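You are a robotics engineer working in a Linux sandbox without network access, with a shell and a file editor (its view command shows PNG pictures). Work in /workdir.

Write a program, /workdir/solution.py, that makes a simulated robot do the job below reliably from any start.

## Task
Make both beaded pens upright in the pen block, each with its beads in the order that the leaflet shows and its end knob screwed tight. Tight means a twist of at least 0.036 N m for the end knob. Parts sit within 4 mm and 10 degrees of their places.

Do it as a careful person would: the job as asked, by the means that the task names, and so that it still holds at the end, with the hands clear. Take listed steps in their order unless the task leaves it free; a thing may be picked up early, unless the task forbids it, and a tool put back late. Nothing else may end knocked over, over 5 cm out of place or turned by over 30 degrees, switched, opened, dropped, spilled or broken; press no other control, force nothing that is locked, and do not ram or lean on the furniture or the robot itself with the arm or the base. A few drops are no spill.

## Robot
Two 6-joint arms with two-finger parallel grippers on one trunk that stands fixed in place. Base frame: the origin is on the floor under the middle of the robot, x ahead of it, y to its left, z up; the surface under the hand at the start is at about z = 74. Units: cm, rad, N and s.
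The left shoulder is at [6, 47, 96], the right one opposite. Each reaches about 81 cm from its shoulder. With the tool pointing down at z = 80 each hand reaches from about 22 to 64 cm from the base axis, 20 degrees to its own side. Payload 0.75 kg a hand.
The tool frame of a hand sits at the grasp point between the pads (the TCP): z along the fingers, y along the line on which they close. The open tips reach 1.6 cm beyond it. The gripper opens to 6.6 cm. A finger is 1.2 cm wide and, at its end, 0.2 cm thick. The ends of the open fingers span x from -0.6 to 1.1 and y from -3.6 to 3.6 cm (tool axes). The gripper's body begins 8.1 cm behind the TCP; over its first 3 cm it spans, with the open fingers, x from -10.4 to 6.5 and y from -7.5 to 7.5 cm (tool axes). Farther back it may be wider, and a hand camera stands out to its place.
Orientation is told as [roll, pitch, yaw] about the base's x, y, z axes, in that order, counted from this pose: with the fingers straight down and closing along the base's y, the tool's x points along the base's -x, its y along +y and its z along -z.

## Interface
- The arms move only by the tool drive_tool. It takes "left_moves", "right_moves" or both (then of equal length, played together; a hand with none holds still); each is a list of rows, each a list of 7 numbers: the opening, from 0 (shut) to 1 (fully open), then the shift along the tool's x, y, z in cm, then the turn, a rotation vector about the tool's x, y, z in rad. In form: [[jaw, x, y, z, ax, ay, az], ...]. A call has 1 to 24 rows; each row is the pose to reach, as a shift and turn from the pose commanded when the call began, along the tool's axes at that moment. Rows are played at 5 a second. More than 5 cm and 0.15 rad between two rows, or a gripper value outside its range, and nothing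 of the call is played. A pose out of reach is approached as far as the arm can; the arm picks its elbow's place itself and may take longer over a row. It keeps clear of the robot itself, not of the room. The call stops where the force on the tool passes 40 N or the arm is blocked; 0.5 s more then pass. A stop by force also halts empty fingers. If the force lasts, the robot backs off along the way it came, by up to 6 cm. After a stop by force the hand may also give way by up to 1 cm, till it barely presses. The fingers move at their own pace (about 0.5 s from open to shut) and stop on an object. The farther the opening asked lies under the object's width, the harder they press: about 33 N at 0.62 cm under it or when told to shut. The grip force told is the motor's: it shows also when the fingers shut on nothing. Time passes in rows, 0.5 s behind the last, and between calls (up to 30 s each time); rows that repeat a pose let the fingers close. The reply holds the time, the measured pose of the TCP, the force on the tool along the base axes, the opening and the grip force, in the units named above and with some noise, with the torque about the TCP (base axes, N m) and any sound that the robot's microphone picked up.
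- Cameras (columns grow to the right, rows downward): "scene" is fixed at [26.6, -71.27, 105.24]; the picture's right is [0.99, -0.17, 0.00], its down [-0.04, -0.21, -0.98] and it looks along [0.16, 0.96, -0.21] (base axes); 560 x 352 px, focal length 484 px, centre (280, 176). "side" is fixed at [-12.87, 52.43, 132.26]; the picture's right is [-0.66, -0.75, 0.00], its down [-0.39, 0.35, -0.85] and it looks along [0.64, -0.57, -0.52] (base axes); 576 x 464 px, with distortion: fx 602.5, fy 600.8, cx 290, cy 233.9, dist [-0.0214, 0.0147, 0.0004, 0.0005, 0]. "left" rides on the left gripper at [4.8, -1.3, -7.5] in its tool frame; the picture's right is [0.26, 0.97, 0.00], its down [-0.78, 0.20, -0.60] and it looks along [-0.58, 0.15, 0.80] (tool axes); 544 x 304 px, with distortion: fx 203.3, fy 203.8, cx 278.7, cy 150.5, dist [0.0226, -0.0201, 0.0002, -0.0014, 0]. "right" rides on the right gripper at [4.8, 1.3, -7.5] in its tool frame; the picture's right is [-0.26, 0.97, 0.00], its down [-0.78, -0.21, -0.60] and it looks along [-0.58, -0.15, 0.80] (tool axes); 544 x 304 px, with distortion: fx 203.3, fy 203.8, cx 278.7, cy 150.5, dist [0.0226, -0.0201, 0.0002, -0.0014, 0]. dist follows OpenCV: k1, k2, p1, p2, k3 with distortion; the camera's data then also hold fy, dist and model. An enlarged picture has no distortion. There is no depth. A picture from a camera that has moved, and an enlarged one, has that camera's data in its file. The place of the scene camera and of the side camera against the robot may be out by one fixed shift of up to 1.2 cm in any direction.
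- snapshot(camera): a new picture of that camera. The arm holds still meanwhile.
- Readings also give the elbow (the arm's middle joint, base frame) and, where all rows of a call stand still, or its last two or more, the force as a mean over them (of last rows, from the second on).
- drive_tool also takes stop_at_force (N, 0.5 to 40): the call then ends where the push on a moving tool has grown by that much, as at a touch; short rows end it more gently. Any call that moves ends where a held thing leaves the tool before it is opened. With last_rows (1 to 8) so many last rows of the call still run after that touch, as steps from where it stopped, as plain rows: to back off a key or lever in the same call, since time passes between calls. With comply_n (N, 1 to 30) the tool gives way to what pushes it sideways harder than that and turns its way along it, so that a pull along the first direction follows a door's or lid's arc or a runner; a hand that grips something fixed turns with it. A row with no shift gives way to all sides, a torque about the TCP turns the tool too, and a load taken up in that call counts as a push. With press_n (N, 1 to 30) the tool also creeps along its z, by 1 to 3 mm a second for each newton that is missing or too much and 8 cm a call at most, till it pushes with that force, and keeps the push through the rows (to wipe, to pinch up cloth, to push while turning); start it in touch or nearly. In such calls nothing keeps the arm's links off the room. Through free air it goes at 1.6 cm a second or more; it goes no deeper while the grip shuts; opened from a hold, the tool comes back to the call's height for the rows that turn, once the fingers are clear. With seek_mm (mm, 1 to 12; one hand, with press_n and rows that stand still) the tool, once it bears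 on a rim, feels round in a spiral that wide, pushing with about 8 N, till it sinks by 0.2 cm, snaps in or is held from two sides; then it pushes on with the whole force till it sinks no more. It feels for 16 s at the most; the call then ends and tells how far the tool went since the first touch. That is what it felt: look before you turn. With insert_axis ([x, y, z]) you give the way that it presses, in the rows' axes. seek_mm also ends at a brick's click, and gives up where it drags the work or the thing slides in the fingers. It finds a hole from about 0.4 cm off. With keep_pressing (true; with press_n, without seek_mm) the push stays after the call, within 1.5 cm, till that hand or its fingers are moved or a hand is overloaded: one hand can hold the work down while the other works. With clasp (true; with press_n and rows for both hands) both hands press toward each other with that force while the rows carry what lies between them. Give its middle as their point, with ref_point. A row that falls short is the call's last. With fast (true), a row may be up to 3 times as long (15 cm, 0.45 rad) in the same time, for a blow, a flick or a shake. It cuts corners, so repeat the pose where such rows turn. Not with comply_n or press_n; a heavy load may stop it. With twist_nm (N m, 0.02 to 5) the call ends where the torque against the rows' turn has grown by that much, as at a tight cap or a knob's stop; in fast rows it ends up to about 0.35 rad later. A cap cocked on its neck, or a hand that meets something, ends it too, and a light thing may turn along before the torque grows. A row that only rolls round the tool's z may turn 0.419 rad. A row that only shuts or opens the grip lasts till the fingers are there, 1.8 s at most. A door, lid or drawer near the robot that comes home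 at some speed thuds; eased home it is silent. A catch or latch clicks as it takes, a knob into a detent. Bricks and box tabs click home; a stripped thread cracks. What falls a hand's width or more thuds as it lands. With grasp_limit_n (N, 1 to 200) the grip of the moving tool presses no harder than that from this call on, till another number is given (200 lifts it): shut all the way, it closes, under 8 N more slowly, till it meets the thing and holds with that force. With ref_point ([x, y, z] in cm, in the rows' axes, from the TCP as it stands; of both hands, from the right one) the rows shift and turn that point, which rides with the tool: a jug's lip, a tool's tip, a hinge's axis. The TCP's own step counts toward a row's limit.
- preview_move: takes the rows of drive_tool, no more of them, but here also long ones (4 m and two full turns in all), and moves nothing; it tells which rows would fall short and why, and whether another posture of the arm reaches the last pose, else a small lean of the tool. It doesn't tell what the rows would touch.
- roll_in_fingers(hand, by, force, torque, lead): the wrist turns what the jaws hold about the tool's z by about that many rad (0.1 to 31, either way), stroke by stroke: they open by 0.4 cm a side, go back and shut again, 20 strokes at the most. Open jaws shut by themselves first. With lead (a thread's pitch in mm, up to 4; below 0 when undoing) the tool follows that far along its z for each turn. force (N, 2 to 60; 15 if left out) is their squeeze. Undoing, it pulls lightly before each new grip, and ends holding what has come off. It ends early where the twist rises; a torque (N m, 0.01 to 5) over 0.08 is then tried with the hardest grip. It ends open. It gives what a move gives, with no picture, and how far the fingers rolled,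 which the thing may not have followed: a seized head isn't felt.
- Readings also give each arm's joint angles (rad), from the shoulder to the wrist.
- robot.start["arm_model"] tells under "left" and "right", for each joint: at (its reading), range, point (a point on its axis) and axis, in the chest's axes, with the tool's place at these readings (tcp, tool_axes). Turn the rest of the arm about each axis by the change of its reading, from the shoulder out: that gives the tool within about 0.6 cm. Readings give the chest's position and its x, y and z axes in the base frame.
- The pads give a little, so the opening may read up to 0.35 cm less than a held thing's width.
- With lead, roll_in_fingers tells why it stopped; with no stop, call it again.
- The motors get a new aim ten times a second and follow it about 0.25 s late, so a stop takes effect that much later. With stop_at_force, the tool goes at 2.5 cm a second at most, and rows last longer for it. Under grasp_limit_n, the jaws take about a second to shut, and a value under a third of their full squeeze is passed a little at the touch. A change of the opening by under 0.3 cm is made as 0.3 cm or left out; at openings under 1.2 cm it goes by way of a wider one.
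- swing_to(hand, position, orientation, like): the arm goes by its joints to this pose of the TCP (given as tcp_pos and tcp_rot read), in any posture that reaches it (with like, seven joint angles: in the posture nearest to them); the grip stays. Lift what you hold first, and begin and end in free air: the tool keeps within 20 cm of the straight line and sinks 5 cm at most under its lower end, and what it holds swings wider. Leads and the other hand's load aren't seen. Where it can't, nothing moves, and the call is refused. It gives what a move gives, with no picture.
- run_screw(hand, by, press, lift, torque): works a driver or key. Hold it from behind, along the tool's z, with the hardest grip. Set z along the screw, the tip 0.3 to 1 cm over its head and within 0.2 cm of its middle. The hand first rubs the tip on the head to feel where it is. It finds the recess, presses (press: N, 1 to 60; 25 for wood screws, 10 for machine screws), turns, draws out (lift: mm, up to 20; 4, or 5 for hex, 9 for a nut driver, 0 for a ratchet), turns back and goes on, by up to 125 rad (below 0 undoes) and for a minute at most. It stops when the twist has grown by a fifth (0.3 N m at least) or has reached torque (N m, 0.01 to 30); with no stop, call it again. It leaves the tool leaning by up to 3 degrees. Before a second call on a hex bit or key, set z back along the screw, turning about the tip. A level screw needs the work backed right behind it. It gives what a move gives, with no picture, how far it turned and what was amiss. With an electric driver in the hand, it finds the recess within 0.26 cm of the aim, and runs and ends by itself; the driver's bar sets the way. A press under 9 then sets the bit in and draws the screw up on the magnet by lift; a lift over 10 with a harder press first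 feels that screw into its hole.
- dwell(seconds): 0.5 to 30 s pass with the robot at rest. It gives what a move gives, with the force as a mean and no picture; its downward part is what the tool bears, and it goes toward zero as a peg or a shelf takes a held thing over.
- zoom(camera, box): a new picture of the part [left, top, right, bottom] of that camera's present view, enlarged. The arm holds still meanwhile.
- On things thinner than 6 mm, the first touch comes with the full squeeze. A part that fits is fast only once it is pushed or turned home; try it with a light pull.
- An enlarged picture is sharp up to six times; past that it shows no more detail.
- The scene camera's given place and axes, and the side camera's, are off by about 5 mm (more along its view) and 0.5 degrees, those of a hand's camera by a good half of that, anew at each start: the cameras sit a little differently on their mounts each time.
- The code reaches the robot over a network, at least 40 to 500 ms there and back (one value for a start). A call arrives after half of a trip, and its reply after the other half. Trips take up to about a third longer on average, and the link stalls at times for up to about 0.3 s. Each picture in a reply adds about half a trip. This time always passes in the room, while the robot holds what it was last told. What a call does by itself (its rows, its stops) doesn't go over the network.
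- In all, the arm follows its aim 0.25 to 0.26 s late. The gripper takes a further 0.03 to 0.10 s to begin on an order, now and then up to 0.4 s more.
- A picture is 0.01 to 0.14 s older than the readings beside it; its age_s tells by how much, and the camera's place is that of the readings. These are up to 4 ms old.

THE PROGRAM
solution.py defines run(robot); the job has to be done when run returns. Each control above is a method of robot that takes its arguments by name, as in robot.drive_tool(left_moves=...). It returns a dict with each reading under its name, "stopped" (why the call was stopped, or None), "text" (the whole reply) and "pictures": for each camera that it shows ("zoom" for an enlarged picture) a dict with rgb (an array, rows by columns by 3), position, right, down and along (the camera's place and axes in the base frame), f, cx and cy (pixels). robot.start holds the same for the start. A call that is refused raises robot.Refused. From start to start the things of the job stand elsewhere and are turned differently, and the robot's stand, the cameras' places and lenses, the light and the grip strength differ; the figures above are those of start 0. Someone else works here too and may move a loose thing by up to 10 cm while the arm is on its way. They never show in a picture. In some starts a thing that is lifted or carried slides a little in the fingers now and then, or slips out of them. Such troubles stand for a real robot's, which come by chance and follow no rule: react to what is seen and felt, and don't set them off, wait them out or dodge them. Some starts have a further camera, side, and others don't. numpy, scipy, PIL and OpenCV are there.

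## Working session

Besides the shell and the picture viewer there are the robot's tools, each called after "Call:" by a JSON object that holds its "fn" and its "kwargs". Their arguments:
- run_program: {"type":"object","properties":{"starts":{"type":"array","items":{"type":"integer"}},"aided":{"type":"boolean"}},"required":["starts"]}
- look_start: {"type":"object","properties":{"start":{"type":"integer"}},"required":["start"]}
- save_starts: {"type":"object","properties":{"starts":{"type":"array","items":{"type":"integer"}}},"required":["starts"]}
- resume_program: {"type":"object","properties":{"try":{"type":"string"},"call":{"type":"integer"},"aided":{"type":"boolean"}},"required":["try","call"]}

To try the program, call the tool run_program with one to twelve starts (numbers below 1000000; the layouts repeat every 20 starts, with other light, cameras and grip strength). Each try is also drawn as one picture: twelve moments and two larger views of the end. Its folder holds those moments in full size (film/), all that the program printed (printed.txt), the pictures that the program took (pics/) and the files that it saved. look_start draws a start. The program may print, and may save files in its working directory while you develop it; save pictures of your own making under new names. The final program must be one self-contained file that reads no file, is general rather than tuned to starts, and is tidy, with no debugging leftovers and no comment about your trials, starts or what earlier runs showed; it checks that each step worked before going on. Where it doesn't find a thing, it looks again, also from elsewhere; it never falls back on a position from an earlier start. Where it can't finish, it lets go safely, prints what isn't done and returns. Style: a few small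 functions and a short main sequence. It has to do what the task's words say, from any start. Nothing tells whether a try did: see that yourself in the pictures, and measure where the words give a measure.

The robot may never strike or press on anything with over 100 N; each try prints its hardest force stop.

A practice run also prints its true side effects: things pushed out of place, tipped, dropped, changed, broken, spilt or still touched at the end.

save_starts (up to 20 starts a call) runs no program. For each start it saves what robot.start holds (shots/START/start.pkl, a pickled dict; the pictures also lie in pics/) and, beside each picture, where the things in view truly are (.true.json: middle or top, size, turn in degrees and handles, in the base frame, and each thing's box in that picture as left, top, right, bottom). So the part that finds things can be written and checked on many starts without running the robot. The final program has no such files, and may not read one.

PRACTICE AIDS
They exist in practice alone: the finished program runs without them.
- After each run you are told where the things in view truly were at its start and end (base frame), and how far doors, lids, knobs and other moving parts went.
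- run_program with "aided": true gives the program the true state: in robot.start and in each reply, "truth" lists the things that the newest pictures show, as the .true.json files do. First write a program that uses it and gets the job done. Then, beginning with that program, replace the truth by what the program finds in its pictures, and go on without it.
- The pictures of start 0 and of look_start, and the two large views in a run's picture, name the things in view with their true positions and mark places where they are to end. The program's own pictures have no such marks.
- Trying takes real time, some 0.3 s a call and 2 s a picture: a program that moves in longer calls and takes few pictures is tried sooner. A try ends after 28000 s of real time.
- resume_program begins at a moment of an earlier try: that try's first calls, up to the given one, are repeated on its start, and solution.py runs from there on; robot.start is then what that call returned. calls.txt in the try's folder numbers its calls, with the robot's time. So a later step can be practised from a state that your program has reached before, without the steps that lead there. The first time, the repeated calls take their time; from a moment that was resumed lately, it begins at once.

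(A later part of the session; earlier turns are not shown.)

```bash
cd /workdir; cat dev/plan.py
```

```text
# ---------------------------------------------------------------- the things of the job

# The beads of each pen from the barrel up, as the leaflet shows them.
LEAFLET = {'pink': ['purple', 'gold', 'white', 'green', 'red'], 'teal': ['yellow', 'blue', 'orange', 'gold', 'pink']}
BLOCK_TOP, PEN_END, COLLAR, SUNK = 77.8, 8.15, .38, 3.2


class Thing:
    """A bead or a knob, with its centre, if that is known, and its axes, z along the bore."""

    def __init__(self, name, centre=None, axes=np.eye(3)):
        self.name, self.centre, self.axes = name, centre, axes

    def __str__(self):
        return 'knob' if self.name == 'knob' else f'{self.name} bead'

    def shape(self):
        return BEADS[self.name]

    def point(self, z):
        return self.centre + z * self.axes[:, 2]

    def pieces(self):
        """The corners of its convex pieces, in its own frame."""
        return [BEADS[self.name][0][0]]

    def footprint(self, margin=0.0):
        """How high it stands at each place of the table; 0 where it is not."""
        heights = np.zeros(CELLS.shape[:2], np.float32)
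        for corners in sorted((self.centre + c @ self.axes.T for c in self.pieces()), key=lambda c: c[:, 2].max()):
            cv2.fillConvexPoly(heights, cv2.convexHull(np.stack(cell(corners)[::-1], 1).astype(np.int32)), corners[:, 2].max())
        return cv2.dilate(heights, disc(margin))


class Block(Thing):
    def pieces(self):
        return [lattice([-7, 7], [-3.3, 3.3], [-3.8, 0])]

    def hole(self, pen):
        return self.centre + (4 if pen.name == 'pink' else -4) * self.axes[:, 0]

    def stand(self, pen):
        return self.hole(pen) + (PEN_END - SUNK) * UP


class Pen(Thing):
    """A pen, with z toward the end of its rod."""

    def __init__(self, name, centre=None, axes=np.eye(3), beads=()):
        super().__init__(name, centre, axes)
        self.beads = list(beads)
        self.standing = self.has_lain = self.capped = self.closed = False

    def __str__(self):
        return f'{self.name} pen'

    def shape(self):
        low = SUNK - PEN_END if self.standing else -6.85
        barrel = [(lathe([(.56, a), (.56, b)], 16), self.name, weight, 0) for a, b, weight in ((low, -.1, 1), (low, low + 1, .5), (-1.1, -.1, .5))]
        return barrel + [(lathe([(.15, .6), (.15, 3)], 12), None, .3, 0)] * (not self.beads)

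    def seat(self, count):
        """How far along the pen the bead of some number sits."""
        return COLLAR + 2 * sum(HALF[name] for name in LEAFLET[self.name][:count]) + HALF[LEAFLET[self.name][count]]

    def stack(self):
        """The shapes of the beads on it."""
        return [(BEADS[name][0][0] + self.seat(k) * UP, name, 1, 0) for k, name in enumerate(self.beads)]

    def bare(self):
        """How much of its rod the beads leave free."""
        return PEN_END - COLLAR - 2 * sum(HALF[name] for name in self.beads)

    def whole(self):
        rod = lathe([(.15, PEN_END - self.bare()), (.15, PEN_END)], 12)
        return self.shape() + self.stack() + [(rod, None, self.bare() / 4, 0)]

    def end(self):
        """The shape of the free end of its rod, about the tip; with the last bead, once little of the rod is left."""
        rod = [(lathe([(.15, -min(self.bare(), length)), (.15, -.2), (.065, 0)], 12), None, 1, 0) for length in (2.5, .45)]
        last = [(corners - PEN_END * UP, *looks) for corners, *looks in self.stack()[4:]]
        return rod + [(lathe([(.065, 0)], 12), None, .6, 1)] + last

    def pieces(self):
        shaft = [lathe([(.6 if z < 0 else .3, z + dz) for dz in (0, 1.63)], 8) for z in np.arange(-5, 5) * 1.63]
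        return shaft + [piece[0] for piece in self.stack()] + [KNOB[0][0] + 8.5 * UP] * self.capped


# ---------------------------------------------------------------- room to move

def hand_balls(opening):
    """Balls that fill a hand: x, y, z and radius in the tool's frame."""
    depth, across, side = lattice(np.arange(0, 8.6, .6), np.linspace(0, 1, 5), [-1, 1]).T
    flare = np.minimum(depth, 7.2)
    radius = .125 + .16 * flare
    low, high = -.2 - .4 * flare + radius, .85 + .36 * flare - radius
    fingers = np.stack([low + across * (high - low), side * (opening / 2 + radius), 1.58 - depth, radius - .1 * (depth < 2)], 1)
    return np.vstack([fingers, lattice([-1.5, 1.5], np.linspace(-6, 6, 7), [-9.6], [2]), lattice([4.8], [-1.3, 1.3], [-8.5], [2]),
                      lattice([-5, -8.4], [-.8, .8], [-10], [2.7]), lattice([0], [0], [-13, -16, -19, -22], [4.2])])


def arm_balls(arm, q, opening, loaded):
    """The centres of balls that fill a hand, its load and its forearm in many postures, and their radii."""
    balls = hand_balls(opening)
    if loaded and arm.held:
        balls = np.vstack([balls, [(*arm.hold[0] + arm.hold[1] @ c.mean(0), .85 * norm(c - c.mean(0), axis=1).max()) for c in arm.held.pieces()]])
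    place, axes = arm.pose(q)
    wrist = place - arm.links[2] * axes[..., 2]
    forearm = wrist[:, None] + np.linspace(.2, 1, 5)[:, None] * (arm.elbow(q) - wrist)[:, None]
    return np.hstack([place[:, None] + balls[:, :3] @ axes.transpose(0, 2, 1), forearm]), np.append(balls[:, 3], [4.5] * 5)


class Room:
    """The free space above a map of heights."""
    RINGS = np.array([0, .2, .4, .8, 1.4, 2.2, 3.2, 4.4, 6, 8])

    def __init__(self, heights):
        layers = [heights - np.float32(.2)]
        for step in np.diff(self.RINGS):
            layers.append(cv2.dilate(layers[-1], disc(step)))
        self.layers = np.dstack(layers)
        self.reaches = np.r_[0, (self.RINGS[1:] + self.RINGS[:-1]) / 2].astype(np.float32)

    def distance(self, points):
        above = points[..., 2:].astype(np.float32) - self.layers[cell(points)]
        return np.where(above[..., 0] < 0, above[..., 0], np.hypot(self.reaches, np.maximum(above, 0)).min(-1))

    def tightness(self, arm, q, opening, margin=.35, loaded=False):
        """For many postures: 0 where the arm has room to spare, 1 where it touches something or may spill beads."""
        points, radii = arm_balls(arm, q, opening, loaded)
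        wanted = margin + np.clip(.15 * (norm(points[0] - arm.pose(q[0])[0], axis=1) - 1.5), 0, 1.6)
        tight = (1 - (self.distance(points) - radii) / wanted).max(1).clip(0)
        if loaded and isinstance(arm.held, Pen) and arm.held.beads and not arm.held.capped:
            return np.maximum(tight, (np.arccos(.999 * arm.carried(q)[1][:, 2, 2]) / 1.65) ** 1.5)
        return tight

    def cost(self, arm, places, axes, opening, **options):
        """How awkward or tight it is to put the tool at many poses; endless where it cannot be done."""
        q = arm.joints_for(places, axes)
        cost, good = np.full(len(q), np.inf), np.isfinite(q[:, 0])
        if good.any():
            tight = self.tightness(arm, q[good], opening, **options)
            cost[good] = np.where(tight < 1, arm.strain(q[good]) + 5 * tight ** 2, np.inf)
        return cost


def travel(room, arm, goal, rest=1):
    """Moves an arm to some joint readings, by way of raised poses where the direct way is not clear."""
    def ways_out(q):
        place, axes = arm.pose(q)
        inward = unit((arm.shoulder - place) * [1, 1, 0])
        vias = arm.joints_for(place + lattice([0, 5, 11, 18], [0, 8]) @ [UP, inward], axes)
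        return np.vstack([q, vias[1:][np.isfinite(vias[1:, 0])]])

    def legs(starts, ends):
        path = starts[:, None, None] + np.linspace(0, 1, 17)[:, None] * (ends[None] - starts[:, None])[:, :, None]
        tight = room.tightness(arm, path.reshape(-1, 6), max(arm.opening, arm.width), 2.5, True).reshape(path.shape[:3])
        length = norm(np.diff(arm.pose(path)[0], axis=2), axis=3).sum(2) + 5 * np.abs(path[:, :, -1] - path[:, :, 0]).max(2)
        return length * (1 + 15 * (tight ** 2).mean(2)) + 1000 * (tight.max(2) - limit).clip(0) + 1e4 * (tight.max(2) > max(limit, 1))

    limit = max(.6, room.tightness(arm, np.array([arm.q, goal]), max(arm.opening, arm.width), 2.5, True).max() + .03)
    outs, ins = ways_out(arm.q), ways_out(goal)
    total = legs(outs[:1], outs).T + legs(outs, ins) + legs(ins, ins[:1]).T
    i, j = np.unravel_index(total.argmin(), total.shape)
    if not total[i, j] < 1e4:
        raise Trouble(f'the {arm.name} arm has no clear way')
    arm.follow([outs[i]] * 2 * int(i > 0) + [ins[j]] * 2 * int(j > 0) + [goal], rest=rest)


HEADINGS = np.arange(36) * np.pi / 18


def attitudes(headings, leans):
    heading, lean = lattice(headings, leans).T
    return attitude(heading, lean), lean


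def alike(rays, others):
    """How little some lines of sight add to others: most if they run together, least if they cross from above."""
    return 12 * (.75 - np.arccos((rays @ others.T).clip(-1, 1))).clip(0) ** 2 + 2 * np.cos(bearing(rays)[:, None] - bearing(others)) ** 2


def vantage(room, arm, point, radius, slope, others=()):
    """Takes a hand's camera to a clear view of a point, some way off the vertical and apart from other places."""
    axes = np.tile(attitudes(HEADINGS, np.arange(-.3, 1.3, .15))[0], (2, 1, 1))
    back = np.repeat([0, 6], len(axes) // 2) + 4.5 + 1.5 * radius
    places = point - np.einsum('nij,nj->ni', axes, np.stack([3.7 - .25 * back, np.full(len(back), -3 * arm.side), back], 1))
    rays = unit(places + axes @ arm.mount[0] - point)
    sight = room.distance(point + np.arange(2.5, 12)[:, None] * rays[:, None]).min(1)
    cost = (room.cost(arm, places, axes, max(arm.opening, arm.width), margin=2, loaded=True) + .15 * back + 4 * (np.arccos(rays[:, 2]) - slope) ** 2
            + 15 * (1.1 - sight).clip(0) + .3 * np.nan_to_num(np.abs(arm.joints_for(places, axes) - arm.q).max(1)))
    if len(others):
        cost += alike(rays, unit(np.array(others) - point)).sum(1)
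    elif np.isfinite(cost).any():
        cost += .9 * (alike(rays, rays) + cost).min(1)
    if not np.isfinite(cost.min()):
        raise Trouble(f'the {arm.name} arm cannot look at {point.round(1)}')
    travel(room, arm, arm.joints_for(places[cost.argmin()], axes[cost.argmin()]), rest=3)


def peek(room, arm, point, radius, slope, others=()):
    vantage(room, arm, point, radius, slope, others)
    return arm.look(point, radius)


# ---------------------------------------------------------------- the bench

# x, y (toward the arm's own side), z, heading (toward the other side), lean
LOOKOUTS = [(30, 16, 104, .0, .0), (30, 22, 98, -.7, .1), (40, 22, 104, -.3, -.15), (45, 20, 93, .3, .55), (42, 14, 104, 1.3, .0),
            (42, 6, 92, .9, .5), (36, 2, 100, .1, .25), (34, -4, 94, .7, .6), (28, 0, 104, .9, .1), (27, 6, 92, -.2, .3),
            (27, 14, 90, .8, .75), (24, 14, 102, .4, -.1)]
PARK = (24, 36, 104, .3, 0)


class Bench:
    """The two arms and what stands on the table."""

    def __init__(self, robot):
        self.arms = []
        self.arms += [Arm(robot, name, self.arms) for name in ('left', 'right')]
        self.holder = None      # the arm that holds a pen still for the other
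        self.block, self.pens = Block('block'), [Pen(name) for name in LEAFLET]
        self.loose = [Thing(name) for name in 'purple green red blue pink orange yellow gold gold white knob knob'.split()]
        self.tall = np.where(CELLS[..., 0] < 17.4, 84.5, TABLE).astype(np.float32)      # at first, the robot's own body
        self.fixed = self.tall
        self.mat, self.front, self.surveys, self.calibrated = None, None, 0, False

    def things(self, without=()):
        """The things whose places are known and that are in no hand."""
        absent = [*without, *(arm.held for arm in self.arms)]
        return [thing for thing in (self.block, *self.pens, *self.loose) if thing.centre is not None and thing not in absent]

    def room(self, without=(), more=()):
        maps = [self.fixed] + [thing.footprint() for thing in [*self.things(without), *more]]
        if self.holder:
            maps.append(np.zeros_like(self.fixed))
            points, radii = arm_balls(self.holder, self.holder.q[None], self.holder.width, True)
            for point, radius in sorted(zip(points[0], radii), key=lambda b: b[0][2] + b[1]):
                cv2.circle(maps[-1], [int(i) for i in cell(point)[::-1]], int(radius / CELL), point[2] + radius, -1)
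        return Room(np.maximum.reduce(maps))

    def next_part(self, pen):
        name = (LEAFLET[pen.name] + ['knob'])[len(pen.beads)]
        return next(part for part in self.loose if part.name == name)

    def finished_pens(self):
        return [Pen(pen.name, self.block.stand(pen), beads=LEAFLET[pen.name]) for pen in self.pens]

    def pose_of(self, pen):
        """The centre and the axes of a pen that is held still or stands in the block."""
        return self.holder.carried() if self.holder and self.holder.held is pen else (self.block.stand(pen), np.eye(3))

    def on_pen(self, pen, height):
        centre, axes = self.pose_of(pen)
        return centre + height * axes[:, 2]

    def move_block(self, centre):
        self.block.centre = centre
        for pen in self.pens:
            if pen.standing:
                pen.centre, pen.axes = self.block.stand(pen), np.eye(3)

    def nearest(self, point):
        return self.arms[int(point[1] < 0)]

    def lookout(self, arm, x, y, z, heading, lean):
        return arm.joints_for(np.array([x, arm.side * y, z], float), attitude(-arm.side * heading, lean))

    def park(self, *arms):
        for arm in arms:
            if np.abs(arm.q - self.lookout(arm, *PARK)).max() > .1:
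                travel(self.room(), arm, self.lookout(arm, *PARK))

    def use(self, arm):
        """Gets the other arm out of the way, unless it holds a pen for this one."""
        self.park(*(other for other in self.arms if other not in (arm, self.holder)))
        return arm

    def two_looks(self, arm, point, radius, slope):
        """Enlarged pictures of a point from two sides."""
        room = self.room()
        first = peek(room, self.use(arm), point, radius, slope)
        return [first, peek(room, arm, point, radius, slope, [first.place])]

    def survey(self):
        """Pictures of the table from all the lookouts that are clear, which lie a little elsewhere each time."""
        views, room, (ahead, aside) = [], self.room(), 3 * np.sin(self.surveys * np.array([1, 2]))
        self.surveys += 1
        for arm, (x, y, z, heading, lean) in itertools.product(self.arms, LOOKOUTS):
            for q in (self.lookout(arm, x + ahead, y + aside, z + lift, heading, lean) for lift in (0, 8)):
                if np.isfinite(q[0]) and room.tightness(arm, q[None], max(arm.opening, arm.width), 2.5, True)[0] < .3:
                    travel(room, self.use(arm), q, rest=3)
                    views.append(arm.look())
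                    break
        return views

    def look_around(self):
        """Finds the things of the job that are in no hand, and maps all else; gives the pictures."""
        views = self.survey()
        if not self.calibrated:
            points = calibrate(self.arms, views)
            self.tall, self.calibrated = np.maximum(self.tall, slopes(points[points[:, 2] > TABLE + 4.5])), True
            self.find_mat(views)
        self.take_stock(views)
        return views

    def take_stock(self, views):
        self.find_block(views)
        for part in self.loose:
            part.centre, part.axes = None, np.eye(3)
        held = [arm.held for arm in self.arms]
        for pen in self.pens:
            if pen not in held:
                self.find_pen(views, pen)
        for part in self.loose:
            if part not in held:
                part.centre = next(iter(self.find_loose(views, part)), None)
        self.map_rest(views)

    def find_mat(self, views):
        ground = np.log(mosaic(views, TABLE) + 10)
        tint = ground[..., ::2] - ground[..., 1:2]
        middle = (slice(*np.searchsorted(XS, [32, 60])), slice(*np.searchsorted(YS, [-10, 20])))
        self.mat = (np.abs(tint - np.median(tint[middle], (0, 1))).max(2) < .06).astype(np.float32)
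        self.front = XS[np.argmax(self.mat[:, middle[1]].mean(1) > .6)]

    def find_block(self, views):
        """Keeps what is known of the block from close up, unless it has been moved."""
        score, centre, axes = find_oblong(coloured(views, 'white', BLOCK_TOP - .1), 14, 6.6, (-4, 4))
        if score < .3:
            raise Trouble('the pen block is not to be seen')
        before = self.block.axes[:, 0] if any(pen.standing for pen in self.pens) else (0, 1, 0)
        self.block.axes = axes @ about(2, np.pi * (axes[:, 0] @ before < 0))
        moved = self.block.centre is None or norm(centre - self.block.centre[:2]) > .5
        self.move_block(np.append(centre, BLOCK_TOP) if moved else self.block.centre)

    def find_pen(self, views, pen):
        """Finds a pen that lies, and takes it to point away from the robot; if none lies, it is taken to stand in its hole."""
        slim = {z: cv2.morphologyEx(coloured(views, pen.name, z), cv2.MORPH_TOPHAT, disc(1.2)) for z in (TABLE + 2.2, TABLE + .8)}
        score, barrel, axes, z = max(((*find_oblong(slim[z], 6.7, 1.0), z) for z in slim), key=lambda f: f[0])
        pen.standing = bool(score < .5)
        pen.axes = np.eye(3) if pen.standing else axes @ about(2, np.pi * (axes[0, 0] < 0)) @ about(1, -np.pi / 2)
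        pen.centre = self.block.stand(pen) if pen.standing else np.append(barrel, z) + 3.5 * pen.axes[:, 2]

    def find_loose(self, views, part):
        """The likeliest places of a bead or a knob, away from all other things."""
        taken = sum(thing.footprint(.7) for thing in self.things([part, self.block]))
        free = (taken == 0) & (XS[:, None] > self.front) & (self.tall < TABLE + 3)
        levels = [(TABLE + z, free & (self.block.footprint(.3) == 0)) for z in ((1.2, 2.1) if part.name == 'knob' else (.9, 1.9))]
        if part.name not in ('white', 'knob'):
            levels.append((BLOCK_TOP + .9, free & (self.block.footprint() > 0)))
        return find_spots(views, part.name, levels, self.mat)

    def map_rest(self, views):
        """Maps the heights of the bead board with its pegs, and of whatever else stands up from the table."""
        wood = coloured(views, 'wood', BOARD)
        _, centre, axes = find_oblong(wood, 25, 10.4)
        local = np.abs((CELLS - centre) @ axes[:2, :2])
        pegs = np.min([norm(local - (along, 2.6), axis=2) for along in (0, 5, 10)], 0) < .25
        known = sum(thing.footprint(4 if thing in self.pens else 2) for thing in self.things()) > 0
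        known |= (local < (14, 6.7)).all(2) | (XS[:, None] < self.front + 1.5)
        wooden = (local < (12.5, 5.2)).all(2) | (cv2.erode(wood, disc(.4)) > .6) & (XS[:, None] > self.front)
        heights = self.tall, np.where(known, TABLE, carve(views)), np.where(wooden, BOARD + .9 * pegs, TABLE)
        self.fixed = np.maximum.reduce(heights).astype(np.float32)
```

```bash
cd /workdir; sed -n 1,400p dev/act.py
```

```text
# ---------------------------------------------------------------- choosing grasps

LEANS = np.arange(-4, 7) * .15
GRASPS = attitudes(HEADINGS, LEANS)[0]
ALL_GRASPS = np.vstack([GRASPS @ about(2, spin) for spin in (0, -.45, .45, -.8, .8)])
FINGERTIP = np.array([.32, 0, 1.7])
SQUEEZE = 25
STROKE = 2.7        # the last joint rolls between plus and minus this to turn a knob
PEN_LEANS = np.arange(-.55, -.1, .07)
PEN_PAD, PEN_GRIP = np.array([.3, 0, .9]), -1.8      # where a pen lies in the tool's frame; where on the pen
BEAD_PAD, KNOB_PAD = np.array([.35, 0, 1.25]), np.array([.05, 0, 1.35])
MOST_LEAN = .02, .02, .02, .023, .05      # rad, round by round; at .023 a knob is 4 mm off the hole's axis
KNOB_HIGH, KNOB_LOW = 8.65, 8.3     # where a knob sits along its pen as its thread catches, and when it is tight


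def pad(part):
    """Where a part is to lie in the tool's frame; a knob, on the axis about which the hand rolls."""
    return KNOB_PAD if part.name == 'knob' else BEAD_PAD


def gape(part):
    return 2 * RADIUS[part.name] + .9


def above_floor(places, axes, floor, opening):
    """Raises poses of the tool till the open fingertips are off the surface below."""
    lowest = places[:, 2] + axes[:, 2] @ FINGERTIP - np.abs(axes[:, 2, :2]) @ [.52, opening / 2]
    return places + (floor + .15 - lowest).clip(0)[:, None] * UP


def grasps(room, arm, part, axes):
    """The tool's places on a loose part in some attitudes, and their costs."""
    floor = part.centre[2] - (HALF if part.axes[2, 2] > .97 else RADIUS)[part.name]
    floor = BLOCK_TOP if floor > BLOCK_TOP - .5 else min(floor, BOARD + .1)
    wanted, closing = part.centre - axes @ pad(part), axes[:, :, 1] @ part.axes
    places = above_floor(wanted, axes, floor, gape(part))
    cost = room.cost(arm, places, axes, gape(part)) + .3 * room.cost(arm, places + 3.5 * UP, axes, gape(part))
    if part.name in ('green', 'yellow'):
        cost += 1.5 * np.cos(3 * bearing(closing)) ** 2
    return places, cost + 3 * closing[:, 2] ** 2 + np.abs(axes[:, 2, 1]) * (5 + 30 * (places - wanted)[:, 2])


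def by_lean(cost):
    return cost.reshape(len(HEADINGS), -1).min(0)


def tilts(part, axes, bores):
    """How far from upright a part is in each of some attitudes, for each way its bore may lie in the hand."""
    rise = axes[:, 2] @ bores.T
    return np.arccos((rise if part.name == 'knob' else np.abs(rise)).clip(-1, 1))


def free_spots(bench, room):
    """Some places on the mat with nothing near, from the middle outward."""
    clear = (room.layers[..., 6] < TABLE + .1) & (cv2.erode(cv2.dilate(bench.mat, disc(.3)), disc(2)) > 0) & (XS[:, None] > bench.front + 3)
    spots = CELLS[::12, ::12][clear[::12, ::12]]
    return spots[np.argsort(norm(spots - [37, 0], axis=1))[:40:3]]


def choose(bench, part, onward, aside):
    """The best arm, place and axes to grasp a part with, and a spot to take it to first, if it needs one.

    onward tells for each arm what each of the LEANS costs in the work that the part is fetched for.
    """
    room, room_later = bench.room([part]), bench.room([part], bench.finished_pens())
    picks = {arm: grasps(room, arm, part, ALL_GRASPS) for arm in bench.arms}
    options = [(1e9, None, 0, None)]
    for arm, work in onward.items() if part.axes[2, 2] > .97 and not aside else ():
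        total = picks[arm][1][:len(GRASPS)] + np.tile(work, len(HEADINGS))
        options.append((total.min(), arm, total.argmin(), None))
    askew = tilts(part, GRASPS[:len(LEANS)], part.axes[:, 2] @ ALL_GRASPS)
    for spot in free_spots(bench, room_later) if min(o[0] for o in options) > 3.5 else ():
        there = Thing(part.name, np.append(spot, TABLE + HALF[part.name]))
        puts = {arm: by_lean(grasps(room_later, arm, there, GRASPS)[1]) for arm in bench.arms}
        later = 2.5 + min((puts[arm] + work).min() for arm, work in onward.items())
        for arm in bench.arms:
            total = picks[arm][1] + (puts[arm][:, None] + 5 * askew ** 2).min(0) + later
            options.append((total.min(), arm, total.argmin(), spot))
    _, arm, best, spot = min(options, key=lambda o: o[0])
    return (arm, picks[arm][0][best], ALL_GRASPS[best], spot) if arm else (None,) * 4


def upright_poses(arm, centre):
    """The tool's places and axes, all round, that hold its thing upright at a point."""
    axes = about(2, HEADINGS) @ righting(arm.hold[1][:, 2])
    return centre - axes @ arm.hold[0], axes


def best_upright(room, arm, centres, opening):
    """The best axes in which to hold a thing upright on its way through some points."""
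    cost = sum(room.cost(arm, *upright_poses(arm, centre), opening) for centre in centres)
    if not np.isfinite(cost.min()):
        raise Trouble(f'the {arm.name} arm cannot hold the {arm.held} upright at {centres[0].round(1)}')
    return upright_poses(arm, centres[0])[1][cost.argmin()]


# ---------------------------------------------------------------- looking closely

def examine(bench, arm, part):
    """Looks at a loose part from several sides till its place and its bore are clear; tells whether it is there."""
    views, shape = bench.two_looks(arm, part.centre, 2.2, .5), part.shape()
    while True:
        centre, axes = fit_loose(views, part.name, part.centre)
        outline, ends = scores(views, shape[:1], centre, axes), scores(views, shape[1:], centre, axes)
        seen = (outline + ends).mean() > .52 if part.name == 'knob' else outline.max() > .27
        if not seen or not .3 < centre[2] - TABLE < (3 if part.centre[2] < BLOCK_TOP else 5.4):
            return False
        part.centre, part.axes = centre, axes
        if len(views) == 4 or outline.min() > .55 * outline.max() and ends.max() > .25:
            return outline[-2:].max() > .1
        views.append(peek(bench.room(), arm, centre, 2.2, .8, [view.place for view in views]))


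def whereabouts(bench, part):
    """Puts a loose part where it was last seen, then at each of its likeliest places in a new look around."""
    if part.centre is not None:
        yield
    views = bench.look_around()
    for spot in bench.find_loose(views, part)[:4]:
        part.centre, part.axes = spot, np.eye(3)
        bench.map_rest(views)
        yield


def locate(bench, part, plan):
    """Finds a loose part; gives the arm that saw it."""
    for _ in whereabouts(bench, part):
        arm = plan()[0] or bench.nearest(part.centre)
        if norm(part.centre - arm.shoulder) < 80 and examine(bench, arm, part):
            return arm
    raise Trouble(f'the {part} is not to be found')


def fit_held(arm, shape, point, radius, swing):
    """Finds the thing in a hand near where it should be, or farther off if it shows much better there.

    Gives how far it lies from there across the camera's line of sight and along it, and its axes.
    """
    view = arm.look(point, radius)
    centre, axes = arm.carried(view.q)
    ray = unit(point - view.place)
    across = unit(np.cross(arm.pose()[1][:, 1], ray))
    frame = np.array([across, np.cross(ray, across), ray]).T
    near, far = (fit([view], shape, centre, axes, [shift, .05, .2], [k * swing, k * swing, .25], frame) for shift, k in ((.08, 1), (.3, 8)))
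    found, axes, score = far if far[2] > max(near[2] + .1, .3) else near
    if score < .1 or arm.shut:
        raise Trouble(f'the {arm.held} is not as it should be in the hand')
    along = ray * ((found - centre) @ ray)
    return found - centre - along, along, axes


def check_pen_hold(arm):
    """Sees how a pen lies between the fingers."""
    centre, axes = arm.carried()
    across, along, axes = fit_held(arm, arm.held.shape(), centre - 3.5 * axes[:, 2], 5, .025)
    arm.take(arm.held, centre + across + along * (1 if norm(across) > .4 else .25), axes)


def check_hold(arm):
    """Sees where a bead or a knob lies between the fingers; a small shift is only partly believed."""
    centre, axes = arm.carried()
    across, along, _ = fit_held(arm, [piece for piece in arm.held.shape() if not piece[3]], centre, 1.4, 0)
    arm.take(arm.held, centre + (across + along if norm(across) > .15 else .6 * across), axes)


# ---------------------------------------------------------------- taking and putting down

def come_down(arm, point, place, axes, below=0.0, **options):
    """Brings a point of the tool straight down to where it is at a pose, or below; tells whether nothing held it up."""
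    arm.follow([arm.reach(place + 1.5 * UP, axes)], pace=1)
    return arm.sink(point, place + axes @ point, below, **options)


def touch_down(arm, place, axes):
    if not come_down(arm, FINGERTIP, place, axes, slack=.2) and arm.pose()[0][2] > place[2] + .5:
        raise Trouble(f'the {arm.name} hand has met something on its way down')


def grasp(arm, thing):
    """Shuts the fingers on a thing, which centres it between them."""
    opening = arm.opening
    arm.grip(0, SQUEEZE)
    if arm.shut or arm.width > opening - .3:
        raise Trouble(f'the fingers did not close on the {thing}')
    arm.take(thing, thing.centre, thing.axes)
    arm.hold[0][1] = 0


def pick(bench, arm, thing, place, axes, opening):
    arm.opening = opening
    travel(bench.room(), bench.use(arm), arm.reach(place + 3.5 * UP, axes))
    touch_down(arm, place, axes)
    grasp(arm, thing)
    arm.glide(arm.pose()[0] + 3.2 * UP, axes)


def back_off(bench, arm):
    """Takes a hand clear of its work, and opens it unless it holds something."""
    if arm.held and arm.shut:
        arm.release(3.2)
    elif not arm.held and not arm.opening:
        arm.grip(3.2)
    place, axes = arm.pose()
    ends = [bench.on_pen(pen, PEN_END) for pen in bench.pens if pen is not arm.held]
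    ends = [end[2] + 4.5 for end in ends if norm((end - place)[:2]) < 3]
    rise = max([4 * (place[2] < 90), *(ends - place[2])])
    if rise > 1:
        sideways = ends and not arm.held and axes[2, 2] > -.5
        arm.glide(place + (UP - 5 * axes[:, 2] if sideways else rise * UP), axes, pace=1.2, rest=2, touching=True)


def put_down(bench, arm, spot):
    """Sets the bead or knob in a hand on the mat, as nearly upright as the hand can."""
    part, room = arm.held, bench.room()
    bore = arm.hold[1][:, 2]
    axes = np.vstack([GRASPS, *(about(2, HEADINGS) @ righting(sign * bore) for sign in (1, -1))])
    askew = tilts(part, axes, bore)
    height = TABLE + .08 + np.where(askew < .15, HALF[part.name], RADIUS[part.name])
    places = np.c_[np.tile(spot, (len(axes), 1)), height] - axes @ arm.hold[0]
    places = above_floor(places, axes, TABLE, gape(part))
    cost = room.cost(arm, places, axes, gape(part)) + 10 * askew ** 2
    place, axes = places[cost.argmin()], axes[cost.argmin()]
    travel(room, arm, arm.reach(place + 3.5 * UP, axes))
    touch_down(arm, place, axes)
    arm.release(gape(part) + .4)
    arm.glide(place + 4 * UP, axes)
    part.axes = np.eye(3)


def fetch(bench, part, onward, aside=False):
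    """Takes a part up for some work, by way of a free spot if it lies askew or out of the way; gives the arm.

    With aside, it is only taken to such a spot.
    """
    plan = lambda: choose(bench, part, onward, aside)
    for _ in range(6):
        looked = locate(bench, part, plan)
        arm, place, axes, spot = plan()
        if arm is None:
            break
        if arm is looked:
            pick(bench, arm, part, place, axes, gape(part))
            if spot is not None:
                put_down(bench, arm, spot)
            if spot is None or aside:
                return arm
    raise Trouble(f'there is no way to take the {part} upright')


def bring_forward(bench, part):
    """Moves a part that the standing pens would hide to a free spot."""
    if part.centre is None:
        return
    now, later = (min(grasps(room, arm, part, ALL_GRASPS)[1].min() for arm in bench.arms)
                  for room in (bench.room([part]), bench.room([part], bench.finished_pens())))
    if later > now + 1.5:
        fetch(bench, part, {arm: 4 * (LEANS - .3) ** 2 for arm in bench.arms}, aside=True)


# ---------------------------------------------------------------- standing the pens in the block

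def examine_pen(bench, arm, pen):
    """Measures a pen that lies, whichever way round."""
    views = bench.two_looks(arm, pen.point(-2.5), 5.5, .35)
    ways = [(pen.centre, pen.axes), (pen.point(-7), pen.axes @ about(0, np.pi))]
    centre, axes, score = max((fit(views, pen.shape(), *way, .45, [.06, .06, 0]) for way in ways), key=lambda f: f[2])
    if score < .5:
        raise Trouble(f'the {pen} is not where it was')
    pen.centre, pen.axes = centre, axes


def pen_grasps(room, arm, centre, heading, rolls=(0,)):
    """For each of the PEN_LEANS, the tool's place and axes on a lying pen, at the best of some rolls about it, and the cost."""
    roll, lean = lattice(rolls, PEN_LEANS).T
    axes, floor = about(2, heading) @ about(0, roll) @ attitude(0, lean), max(centre[2] - 1.36, TABLE)
    places = above_floor(centre + PEN_GRIP * about(2, heading)[:, 0] - axes @ PEN_PAD, axes, floor, 2.6)
    cost = room.cost(arm, places, axes, 2.4) + room.cost(arm, places + 3.5 * UP, axes, 2.4) + 15 * roll ** 2
    best = cost.reshape(len(rolls), -1).argmin(0) * len(PEN_LEANS) + np.arange(len(PEN_LEANS))
    return places[best], axes[best], cost[best]


def beds(bench, room):
    """Where a pen may be laid on the mat: its centres and headings."""
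    for *spot, heading in lattice(np.arange(30, 52, 3), np.arange(-12, 20, 3), HEADINGS[::2]):
        centre = np.append(spot, TABLE + .56)
        shaft = centre + 2.5 * UP + np.outer(np.linspace(-9, 9, 13), about(2, heading)[:, 0])
        if room.distance(shaft).min() > 2.9 and shaft[:, 0].min() > bench.front + 1:
            yield centre, heading


def choose_for_pen(bench, pen):
    """The best arm, place and axes to take a lying pen with, and a bed to lay it on for the other arm, if need be."""
    room, upright = bench.room([pen]), attitudes(HEADINGS, np.pi / 2 + PEN_LEANS)[0]
    picks = {arm: pen_grasps(room, arm, pen.centre, bearing(pen.axes[:, 2]), np.arange(-3, 4) * .12) for arm in bench.arms}
    inserts = {arm: by_lean(sum(room.cost(arm, bench.block.stand(pen) + (PEN_GRIP + lift) * UP - upright @ PEN_PAD, upright, 2.4)
                                for lift in (0, 5))) for arm in bench.arms}
    options = [(picks[arm][2] + inserts[arm], arm, None) for arm in bench.arms]
    for bed in beds(bench, room) if min(o[0].min() for o in options) > 12 else ():
        there = {arm: pen_grasps(room, arm, *bed)[2] for arm in bench.arms}
        later = 5 + min((there[arm] + inserts[arm]).min() for arm in bench.arms)
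        options += [(picks[arm][2] + there[arm] + later, arm, bed) for arm in bench.arms]
    total, arm, bed = min(options, key=lambda o: o[0].min())
    if not np.isfinite(total.min()):
        raise Trouble(f'no arm can take the {pen} to its hole')
    return arm, picks[arm][0][total.argmin()], picks[arm][1][total.argmin()], bed


def lay_down(bench, arm, bed=None):
    """Lays the pen in a hand on a bed, or on the handiest one."""
    pen, room = arm.held, bench.room()
    centre, heading = bed or min(beds(bench, room), key=lambda b: pen_grasps(room, arm, *b)[2].mean())
    axes = attitude(heading, np.arcsin(arm.hold[1][2, 2]) + .05 * bool(pen.beads))
    place = above_floor((centre + (.1 + .35 * bool(pen.beads)) * UP - axes @ arm.hold[0])[None], axes[None], TABLE, 2.4)[0]
    travel(room, bench.use(arm), arm.reach(place + 4 * UP, axes))
    touch_down(arm, place, axes)
    arm.release(2.4)
    arm.glide(place + 4 * UP, axes)


def find_hole(bench, arm, pen):
    hole = bench.block.hole(pen)
    views = bench.two_looks(arm, hole, 2.2, .45)
    centre, axes, _ = fit(views, HOLE, hole, np.eye(3), [.6, .6, .3], 0)
    if scores(views, HOLE, centre, axes).min() < .4:
        raise Trouble(f'the hole for the {pen} is not where it was')
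    bench.move_block(bench.block.centre + (centre - hole) * [1, 1, 0])
    return centre


def insert(bench, arm, pen):
    """Stands the pen in a hand in its hole."""
    hole = find_hole(bench, arm, pen)
    check_pen_hold(arm)
    stand = hole + (PEN_END - SUNK) * UP
    axes = best_upright(bench.room(), arm, [stand, stand + 5 * UP], 2.4)
    travel(bench.room(), arm, arm.reach(stand + 6 * UP - axes @ arm.hold[0], axes), rest=2)
    check_pen_hold(arm)
    axes = righting(axes @ arm.hold[1][:, 2]) @ axes
    place = stand - axes @ arm.hold[0]
    come_down(arm, arm.hold[0] - PEN_END * arm.hold[1][:, 2], place + SUNK * UP, axes, SUNK - .15, force=5, slack=.2)
    if arm.carried()[0][2] > stand[2] + .8:
        raise Trouble(f'the {pen} does not go into its hole')
    pen.standing = True
    leave_standing(bench, arm)


def leave_standing(bench, arm):
    """Lets go of a pen in its hole, and sees that it stands there."""
    pen, hole = arm.held, bench.block.hole(arm.held)
    arm.release(3.2)
    back_off(bench, arm)
    view = peek(bench.room(), arm, pen.point(-2.5), 3.5, 1.15)
    stand = np.append(pen.centre[:2], bench.block.stand(pen)[2])
    if fit([view], pen.shape(), stand, pen.axes, [.2, .2, .3], [.04, .04, 0])[2] < .3:
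        raise Trouble(f'the {pen} does not stand in its hole')
    bench.move_block(bench.block.centre + (pen.point(SUNK - PEN_END) - hole) * [.5, .5, 0])


def inspect(bench, pen):
    """Looks at a pen in the block; gives how many of its beads show in their places, from the barrel up, and its lean."""
    views = bench.two_looks(bench.nearest(pen.centre), pen.point(2), 7, 1.1)
    centre, axes, _ = fit(views, pen.whole(), *bench.pose_of(pen), [.3, .3, .1], [.04, .04, 0])
    shown = [max(filled(view, Thing(name, centre + pen.seat(k) * axes[:, 2], axes)) for view in views) > .2 for k, name in enumerate(pen.beads)]
    return (shown + [False]).index(False), norm(axes[:2, 2])


def stand_pen(bench, pen):
    """Stands a pen in its hole if it lies; beads that it has lost meanwhile count as loose again."""
    for _ in range(3):
        if not pen.standing:
            examine_pen(bench, choose_for_pen(bench, pen)[0], pen)
            arm, place, axes, bed = choose_for_pen(bench, pen)
            pick(bench, arm, pen, place, axes, 2.6)
            pen.has_lain = True
            if bed:
                check_pen_hold(arm)
                lay_down(bench, arm, bed)
            else:
                insert(bench, arm, pen)
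    if not pen.standing:
        raise Trouble(f'there is no way to take the {pen} to its hole')
    if pen.has_lain and pen.beads and not pen.capped:
        count = inspect(bench, pen)[0]
        bench.loose += [Thing(name) for name in pen.beads[count:]]
        del pen.beads[count:]
    pen.has_lain = False


def level_with_block(bench):
    """Takes the height of the block's top as the measure for both arms' heights."""
    pen = bench.pens[0]
    rise = BLOCK_TOP - find_hole(bench, bench.nearest(bench.block.hole(pen)), pen)[2]
    for arm in bench.arms:
        arm.errors[10] += rise


# ---------------------------------------------------------------- threading
```

```bash
cd /workdir; sed -n 400,761p dev/act.py
```

```text
def threading_way(pen, part):
    """Where a bead hovers over the rod, and how far down it is taken."""
    half, seat = HALF[part.name], pen.seat(len(pen.beads))
    return PEN_END + half + 2, max(seat + .15, min(seat + .8, PEN_END - half - .7))


def threading_costs(bench, pen, part):
    """For each arm, what it costs to thread a bead that is held at each of the LEANS."""
    room, liking = bench.room([pen]), np.where(LEANS < .1, np.inf, 4 * (LEANS - .3) ** 2)
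    places = [bench.on_pen(pen, z) - GRASPS @ BEAD_PAD for z in threading_way(pen, part)]
    return {arm: by_lean(sum(room.cost(arm, p, GRASPS, 3) for p in places)) + liking for arm in bench.arms}


def come_over(bench, arm, pen, place, axes):
    """Brings a hand to a pose over a pen; gives close pictures of the pen's end from aside and from there, and the pen's pose."""
    room, camera = bench.room(), [place + axes @ arm.mount[0]]
    wide = [peek(room, arm, bench.on_pen(pen, 1), 5.5, .9, camera)]
    close = [peek(room, arm, bench.on_pen(pen, PEN_END), 1.8, .7, camera)]
    end = bench.on_pen(pen, PEN_END)
    travel(room, arm, arm.reach(place, axes), rest=3)
    wide.append(arm.look(bench.on_pen(pen, 3), 5))
    close.append(arm.look(end - .3 * UP, 1.6))
    close[0].place = close[0].place + bench.on_pen(pen, PEN_END) - end      # an arm that holds the pen creeps
    return close, *fit(wide, pen.whole(), *bench.pose_of(pen), [.35, .35, .2 if bench.holder else .05], [.04, .04, 0])[:2]


def hover_over_rod(bench, arm, pen, axes):
    """Brings the part in a hand over a pen's rod; gives where that ends."""
    out_of_sight = [max(1 - 3 * np.arccos(-.9999 * axes[2, 2]), 0), 0, 0]
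    place = bench.on_pen(pen, PEN_END) + (HALF[arm.held.name] + 2) * UP - axes @ (arm.hold[0] + out_of_sight)
    views, centre, pen_axes = come_over(bench, arm, pen, place, axes)
    check_hold(arm)
    rough = centre + PEN_END * pen_axes[:, 2]
    tip, pen_axes, _ = fit(views, pen.end(), rough, pen_axes, .1, [.01, .01, 0])
    if scores(views, pen.end(), tip, pen_axes).min() < .35 or norm(tip - rough) > .4:
        raise Trouble(f'the rod of the {pen} is not to be seen')
    return tip


def slip_over(bench, arm, pen):
    """Gets the bead in a hand onto a rod, with a light push that it must give way to; gives the rod's end and the tool's axes."""
    for _ in range(3):
        axes = best_upright(bench.room([pen]), arm, [bench.on_pen(pen, z) for z in threading_way(pen, arm.held)], 3)
        tip = hover_over_rod(bench, arm, pen, axes)
        axes = righting(axes @ arm.hold[1][:, 2]) @ axes
        if come_down(arm, arm.hold[0], tip + HALF[arm.held.name] * UP - axes @ arm.hold[0], axes, .65):
            return tip, axes
        arm.glide(arm.pose()[0] + 3 * UP, axes)
    raise Trouble(f'the {arm.held} does not go onto the rod')


def slide_down(bench, arm, pen, tip, axes):
    """Takes the bead in a hand down a rod and lets it go; gives a picture of where it should then sit."""
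    bead, stand, low = arm.held, bench.block.stand(pen), threading_way(pen, arm.held)[1]
    for z, pace in ((max(low, PEN_END - HALF[bead.name] - 1.5), .4), (low, .6)):
        centre = np.append(stand[:2] + (tip - stand)[:2] * (z / PEN_END) ** 2, tip[2] - PEN_END + z)
        arm.glide(centre - axes @ arm.hold[0], axes, pace=pace, touching=True)
    arm.release(3.4)
    arm.play([arm.aim] * 2)
    bead.centre[2] = tip[2] - PEN_END + pen.seat(len(pen.beads))
    return arm.look(bead.centre, 2)


def is_seated(views, bead):
    """Tells whether a bead shows where it should sit, rather than the bare rod."""
    centre, axes, score = fit(views, bead.shape()[:1], bead.centre, bead.axes, [.25, .25, .1], [.03, .03, .5])
    bare = fit(views, BARE_ROD, bead.centre, np.eye(3), [.2, .2, 0], 0)[2]
    return score > bare + .1 and max(filled(view, Thing(bead.name, centre, axes)) for view in views) > .3


def thread(bench, pen):
    bead, seated = bench.next_part(pen), False
    arm = fetch(bench, bead, threading_costs(bench, pen, bead))
    try:
        seated = is_seated([slide_down(bench, arm, pen, *slip_over(bench, arm, pen))], bead)
    except Stopped:
        if not arm.shut:
            raise
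    back_off(bench, arm)
    bead.centre, bead.axes = bench.on_pen(pen, pen.seat(len(pen.beads))), np.eye(3)
    if not seated and not is_seated(bench.two_looks(arm, bead.centre, 2, 1), bead):
        raise Trouble(f'the {bead} is not on its pen')
    pen.beads.append(bead.name)
    bench.loose.remove(bead)


def bead_up(bench, pen, count):
    """Sees to it that a pen stands in the block with so many of its beads on."""
    stand_pen(bench, pen)
    while len(pen.beads) < count:
        thread(bench, pen)


# ---------------------------------------------------------------- the knobs

def choose_for_closing(bench, pen):
    """The arm that holds a pen, its axes for that, the arm that turns the knob, and where the pen is held meanwhile.

    The turning hand must point straight down; a pen that it cannot reach so is lifted nearer.
    """
    room, stand = bench.room([pen]), bench.block.stand(pen)
    axes, down = attitudes(HEADINGS, [1.15, 1.25, 1.35])[0], attitude(HEADINGS[::3], 0)
    options = []
    for holder, turner in itertools.permutations(bench.arms):
        def holding(centre):
            aside = wrap(bearing(axes[:, :, 2]) - bearing(centre - holder.shoulder))
            return room.cost(holder, centre + PEN_GRIP * UP - axes @ PEN_PAD, axes, 3) + .3 * aside ** 2

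        def turning(centre):
            return sum(np.sort(room.cost(turner, np.tile(centre + z * UP, (len(down), 1)), down, 2.4))[-3] for z in (9.6, 13))

        options.append((holding(stand) + turning(stand), holder, turner, None))
        lifting = holding(stand) + holding(stand + 5 * UP) + 6
        for work in lattice(np.arange(32, 50, 4), np.arange(-12, 13, 4), [stand[2] + 1.5, stand[2] + 5.5]):
            if room.distance(work + np.outer([-6, -3, 0], UP)).min() > 3.4:
                there = holding(work).reshape(len(HEADINGS), -1).min(0)
                options.append((lifting + np.tile(there, len(HEADINGS)) + turning(work) + .03 * norm(work - stand), holder, turner, work))
    total, holder, turner, work = min(options, key=lambda o: o[0].min())
    if not np.isfinite(total.min()):
        raise Trouble(f'no arm can hold the {pen}')
    return holder, axes[total.argmin()], turner, work


def hold_pen(bench, arm, pen, axes):
    """Grips a standing pen by its barrel."""
    views = bench.two_looks(arm, pen.point(-2.5), 3.5, 1.15)
    pen.centre, pen.axes, score = fit(views, pen.shape(), pen.centre, np.eye(3), [.4, .4, .1], [.04, .04, 0])
    if score < .4:
        raise Trouble(f'the {pen} is not where it was')
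    place, way_out = pen.point(PEN_GRIP) - axes @ PEN_PAD, UP / 4.5 - axes[:, 2]
    arm.opening = 3.2
    travel(bench.room(), arm, arm.reach(place + 4.5 * way_out, axes))
    arm.glide(place + 1.5 * way_out, axes)
    for back in (.9, .4, .1, 0):
        arm.nudge(PEN_PAD, pen.point(PEN_GRIP) + back * way_out)
    grasp(arm, pen)


def lift_out(arm):
    arm.held.standing = False
    arm.glide(arm.pose()[0] + 5 * UP, pace=.5, touching=True)
    check_pen_hold(arm)


def carry_to(bench, arm, work):
    """Takes the pen in a hand upright to where it is to be closed."""
    room, (places, axes) = bench.room(), upright_poses(arm, work)
    radial = attitude(bearing(work - arm.shoulder), 1.25)[:, 2]
    best = (room.cost(arm, places, axes, 1.2) + .6 * norm(axes[:, :, 2] - radial, axis=1) ** 2).argmin()
    travel(room, arm, arm.reach(places[best], axes[best]))
    arm.glide(arm.pose()[0] + .5 * UP, rest=3)      # after a rise, the joints' friction bears a push from above


def measure_end(holder, point, height):
    """Corrects how the pen lies in a hand by where its point at some height was seen; gives its axes."""
    centre, axes = holder.carried()
    axes = righting(unit(point - centre - PEN_GRIP * axes[:, 2])).T
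    holder.take(holder.held, point - height * axes[:, 2], axes)
    return axes


def straight_down(arm, point, roll):
    """The tool's axes straight over a point, with the last joint at some reading."""
    q = arm.reach(point + 4 * UP, attitude(bearing(point - arm.shoulder), 0))
    return arm.pose(np.append(q[:5], roll))[1]


def stays_on(turner, holder):
    """Draws a hand up with a light grip; tells whether the knob has stayed with the pen."""
    gap = turner.pose()[0][2] - holder.pose()[0][2]
    turner.grip(0, 6)
    with contextlib.suppress(Stopped):
        turner.glide(turner.pose()[0] + 3 * UP, touching=True)
    turner.play([turner.aim] * 2)
    return turner.shut or turner.pose()[0][2] - holder.pose()[0][2] < gap + 1.4


def start_knob(bench, turner, pen):
    """Sets the knob in a hand on the rod, and turns it till its thread has caught."""
    for _ in range(4):
        axes = straight_down(turner, bench.on_pen(pen, PEN_END), .2 - STROKE)
        tip = hover_over_rod(bench, turner, pen, axes)
        axes = measure_end(bench.holder, tip, PEN_END) @ axes
        bore = turner.hold[0] - HALF['knob'] * turner.hold[1][:, 2]
        come_down(turner, bore, tip - axes @ bore, axes, .6, force=2.5)
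        turner.roll(STROKE)
        if stays_on(turner, bench.holder):
            bench.loose.remove(turner.held)
            pen.capped = True
            turner.release(3.2)
            return back_off(bench, turner)
        turner.grip(0, SQUEEZE)
    raise Trouble('the knob does not catch its thread')


def reach_for_knob(bench, turner, pen):
    """Sees that the knob is on a pen, and brings the open fingers down beside it."""
    turner.grip(2.4)
    knob = bench.on_pen(pen, KNOB_HIGH)
    axes = straight_down(turner, knob, -STROKE)
    views, middle, pen_axes = come_over(bench, turner, pen, knob + 3 * UP - axes @ KNOB_PAD, axes)
    centre, _, score = fit(views, KNOB, middle + KNOB_HIGH * pen_axes[:, 2], pen_axes, [.15, .15, .2], [.02, .02, .25])
    if fit(views, pen.end(), middle + PEN_END * pen_axes[:, 2], pen_axes, .15, [.02, .02, 0])[2] > score + .45:
        pen.capped = False
        bench.loose.append(Thing('knob'))
    if score < .5 or not pen.capped:
        raise Trouble(f'the knob is not to be seen on the {pen}')
    axes = measure_end(bench.holder, centre, KNOB_HIGH) @ axes
    come_down(turner, KNOB_PAD, centre - axes @ KNOB_PAD, axes, .15, slack=.15)


def screw(bench, turner, pen):
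    """Turns a knob down its thread, stroke by stroke, till the twist rises twice in a row."""
    turned, seated = 0, 0
    while seated < 2:
        if turned > 60:
            raise Trouble('the knob does not get tight')
        turner.roll(0 if seated else -STROKE)
        for _ in range(5):
            if norm(turner.miss(KNOB_PAD, bench.on_pen(pen, KNOB_LOW)) * [1, 1, .55]) > .14:
                turner.nudge(KNOB_PAD, bench.on_pen(pen, KNOB_LOW))
        turner.grip(0, SQUEEZE)
        if not .9 < turner.width < 1.4:
            raise Trouble('the fingers did not close on the knob')
        before = turner.q[5]
        seated = seated + 1 if turner.roll(STROKE, .12 if seated else .4, twist_nm=.05 if seated else .04) else 0
        turned += turner.q[5] - before
        turner.grip(2.4)
    pen.closed = True
    back_off(bench, turner)


def close(bench, pen):
    """Screws the knob onto a pen, which the other hand holds meanwhile."""
    bead_up(bench, pen, 5)
    if pen.closed:
        return
    holder, axes, turner, work = choose_for_closing(bench, pen)
    if not pen.capped:
        fetch(bench, bench.next_part(pen), {turner: np.where(LEANS == 0, 0, np.inf)})
    hold_pen(bench, holder, pen, axes)
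    if work is not None:
        lift_out(holder)
        carry_to(bench, holder, work)
    check_pen_hold(holder)
    bench.holder = holder
    if not pen.capped:
        start_knob(bench, turner, pen)
    reach_for_knob(bench, turner, pen)
    screw(bench, turner, pen)
    bench.park(turner)
    put_away(bench, holder)


# ---------------------------------------------------------------- the job

def put_away(bench, arm):
    """Leaves what a hand holds: a pen in its hole, anything else on the mat."""
    bench.holder = None
    if not isinstance(arm.held, Pen):
        put_down(bench, bench.use(arm), free_spots(bench, bench.room())[0])
    elif arm.held.standing:
        leave_standing(bench, arm)
    else:
        insert(bench, arm, arm.held)


def let_go(bench):
    """After trouble: gets the hands clear of their work and empties them, a pen first."""
    for arm in sorted(bench.arms, key=lambda a: isinstance(a.held, Pen)):
        if isinstance(arm.held, Pen) and arm.held.standing:
            arm.release(3.2)
        if arm is not bench.holder or not arm.held or arm.shut:
            back_off(bench, arm)
        if bench.holder and arm is not bench.holder:
            bench.park(arm)
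    bench.holder = None
    for arm in sorted(bench.arms, key=lambda a: not isinstance(a.held, Pen)):
        try:
            if arm.held:
                put_away(bench, arm)
        except Trouble:
            back_off(bench, arm)
            if not isinstance(arm.held, Pen):
                raise
            lay_down(bench, arm)


def recover(bench):
    if bench.block.centre is not None:
        let_go(bench)
        bench.look_around()


def attempt(step, bench, *things):
    for tried in range(5):
        try:
            if tried:
                recover(bench)
            return step(bench, *things)
        except Trouble as trouble:
            print(trouble)
    raise Trouble('Trying again does not help.')


def leans(bench, pen, most):
    """Sees that a finished pen has all its beads in order; tells whether it leans too far."""
    stand_pen(bench, pen)
    count, lean = inspect(bench, pen)
    if count < len(pen.beads):
        raise Trouble(f'the {pen.beads[count]} bead does not show in its place on the {pen}')
    return lean > most


def straighten(bench):
    """Stands the finished pens in their holes anew while they lean."""
    for most in MOST_LEAN:
        leaning = [pen for pen in bench.pens if leans(bench, pen, most)]
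        if not leaning:
            return
        for pen in leaning:
            arm, axes = choose_for_closing(bench, pen)[:2]
            hold_pen(bench, arm, pen, axes)
            lift_out(arm)
            insert(bench, arm, pen)
    raise Trouble('a pen leans in its hole')


def build(bench):
    attempt(Bench.look_around, bench)
    attempt(level_with_block, bench)
    for part in bench.loose:
        attempt(bring_forward, bench, part)
    for pen in sorted(bench.pens, key=lambda p: -norm(bench.block.hole(p) - bench.nearest(p.centre).shoulder)):
        attempt(stand_pen, bench, pen)
    for count, pen in itertools.product(range(1, 6), bench.pens):
        attempt(bead_up, bench, pen, count)
    for pen in bench.pens:
        attempt(close, bench, pen)
    attempt(straighten, bench)


def report(bench):
    for pen in bench.pens:
        left = ['to be stood in the block'] * (not pen.standing) + [f'its {name} bead' for name in LEAFLET[pen.name][len(pen.beads):]]
        left += ['its knob screwed tight'] * (not pen.closed)
        print(f'The {pen} ' + ('still needs ' + ', '.join(left) if left else 'is made') + '.')


def run(robot):
    bench = Bench(robot)
    try:
        build(bench)
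    except Trouble as trouble:
        print(trouble)
        with contextlib.suppress(Trouble):
            if bench.block.centre is not None:
                let_go(bench)
    with contextlib.suppress(Trouble):
        bench.park(*bench.arms)
    report(bench)
```

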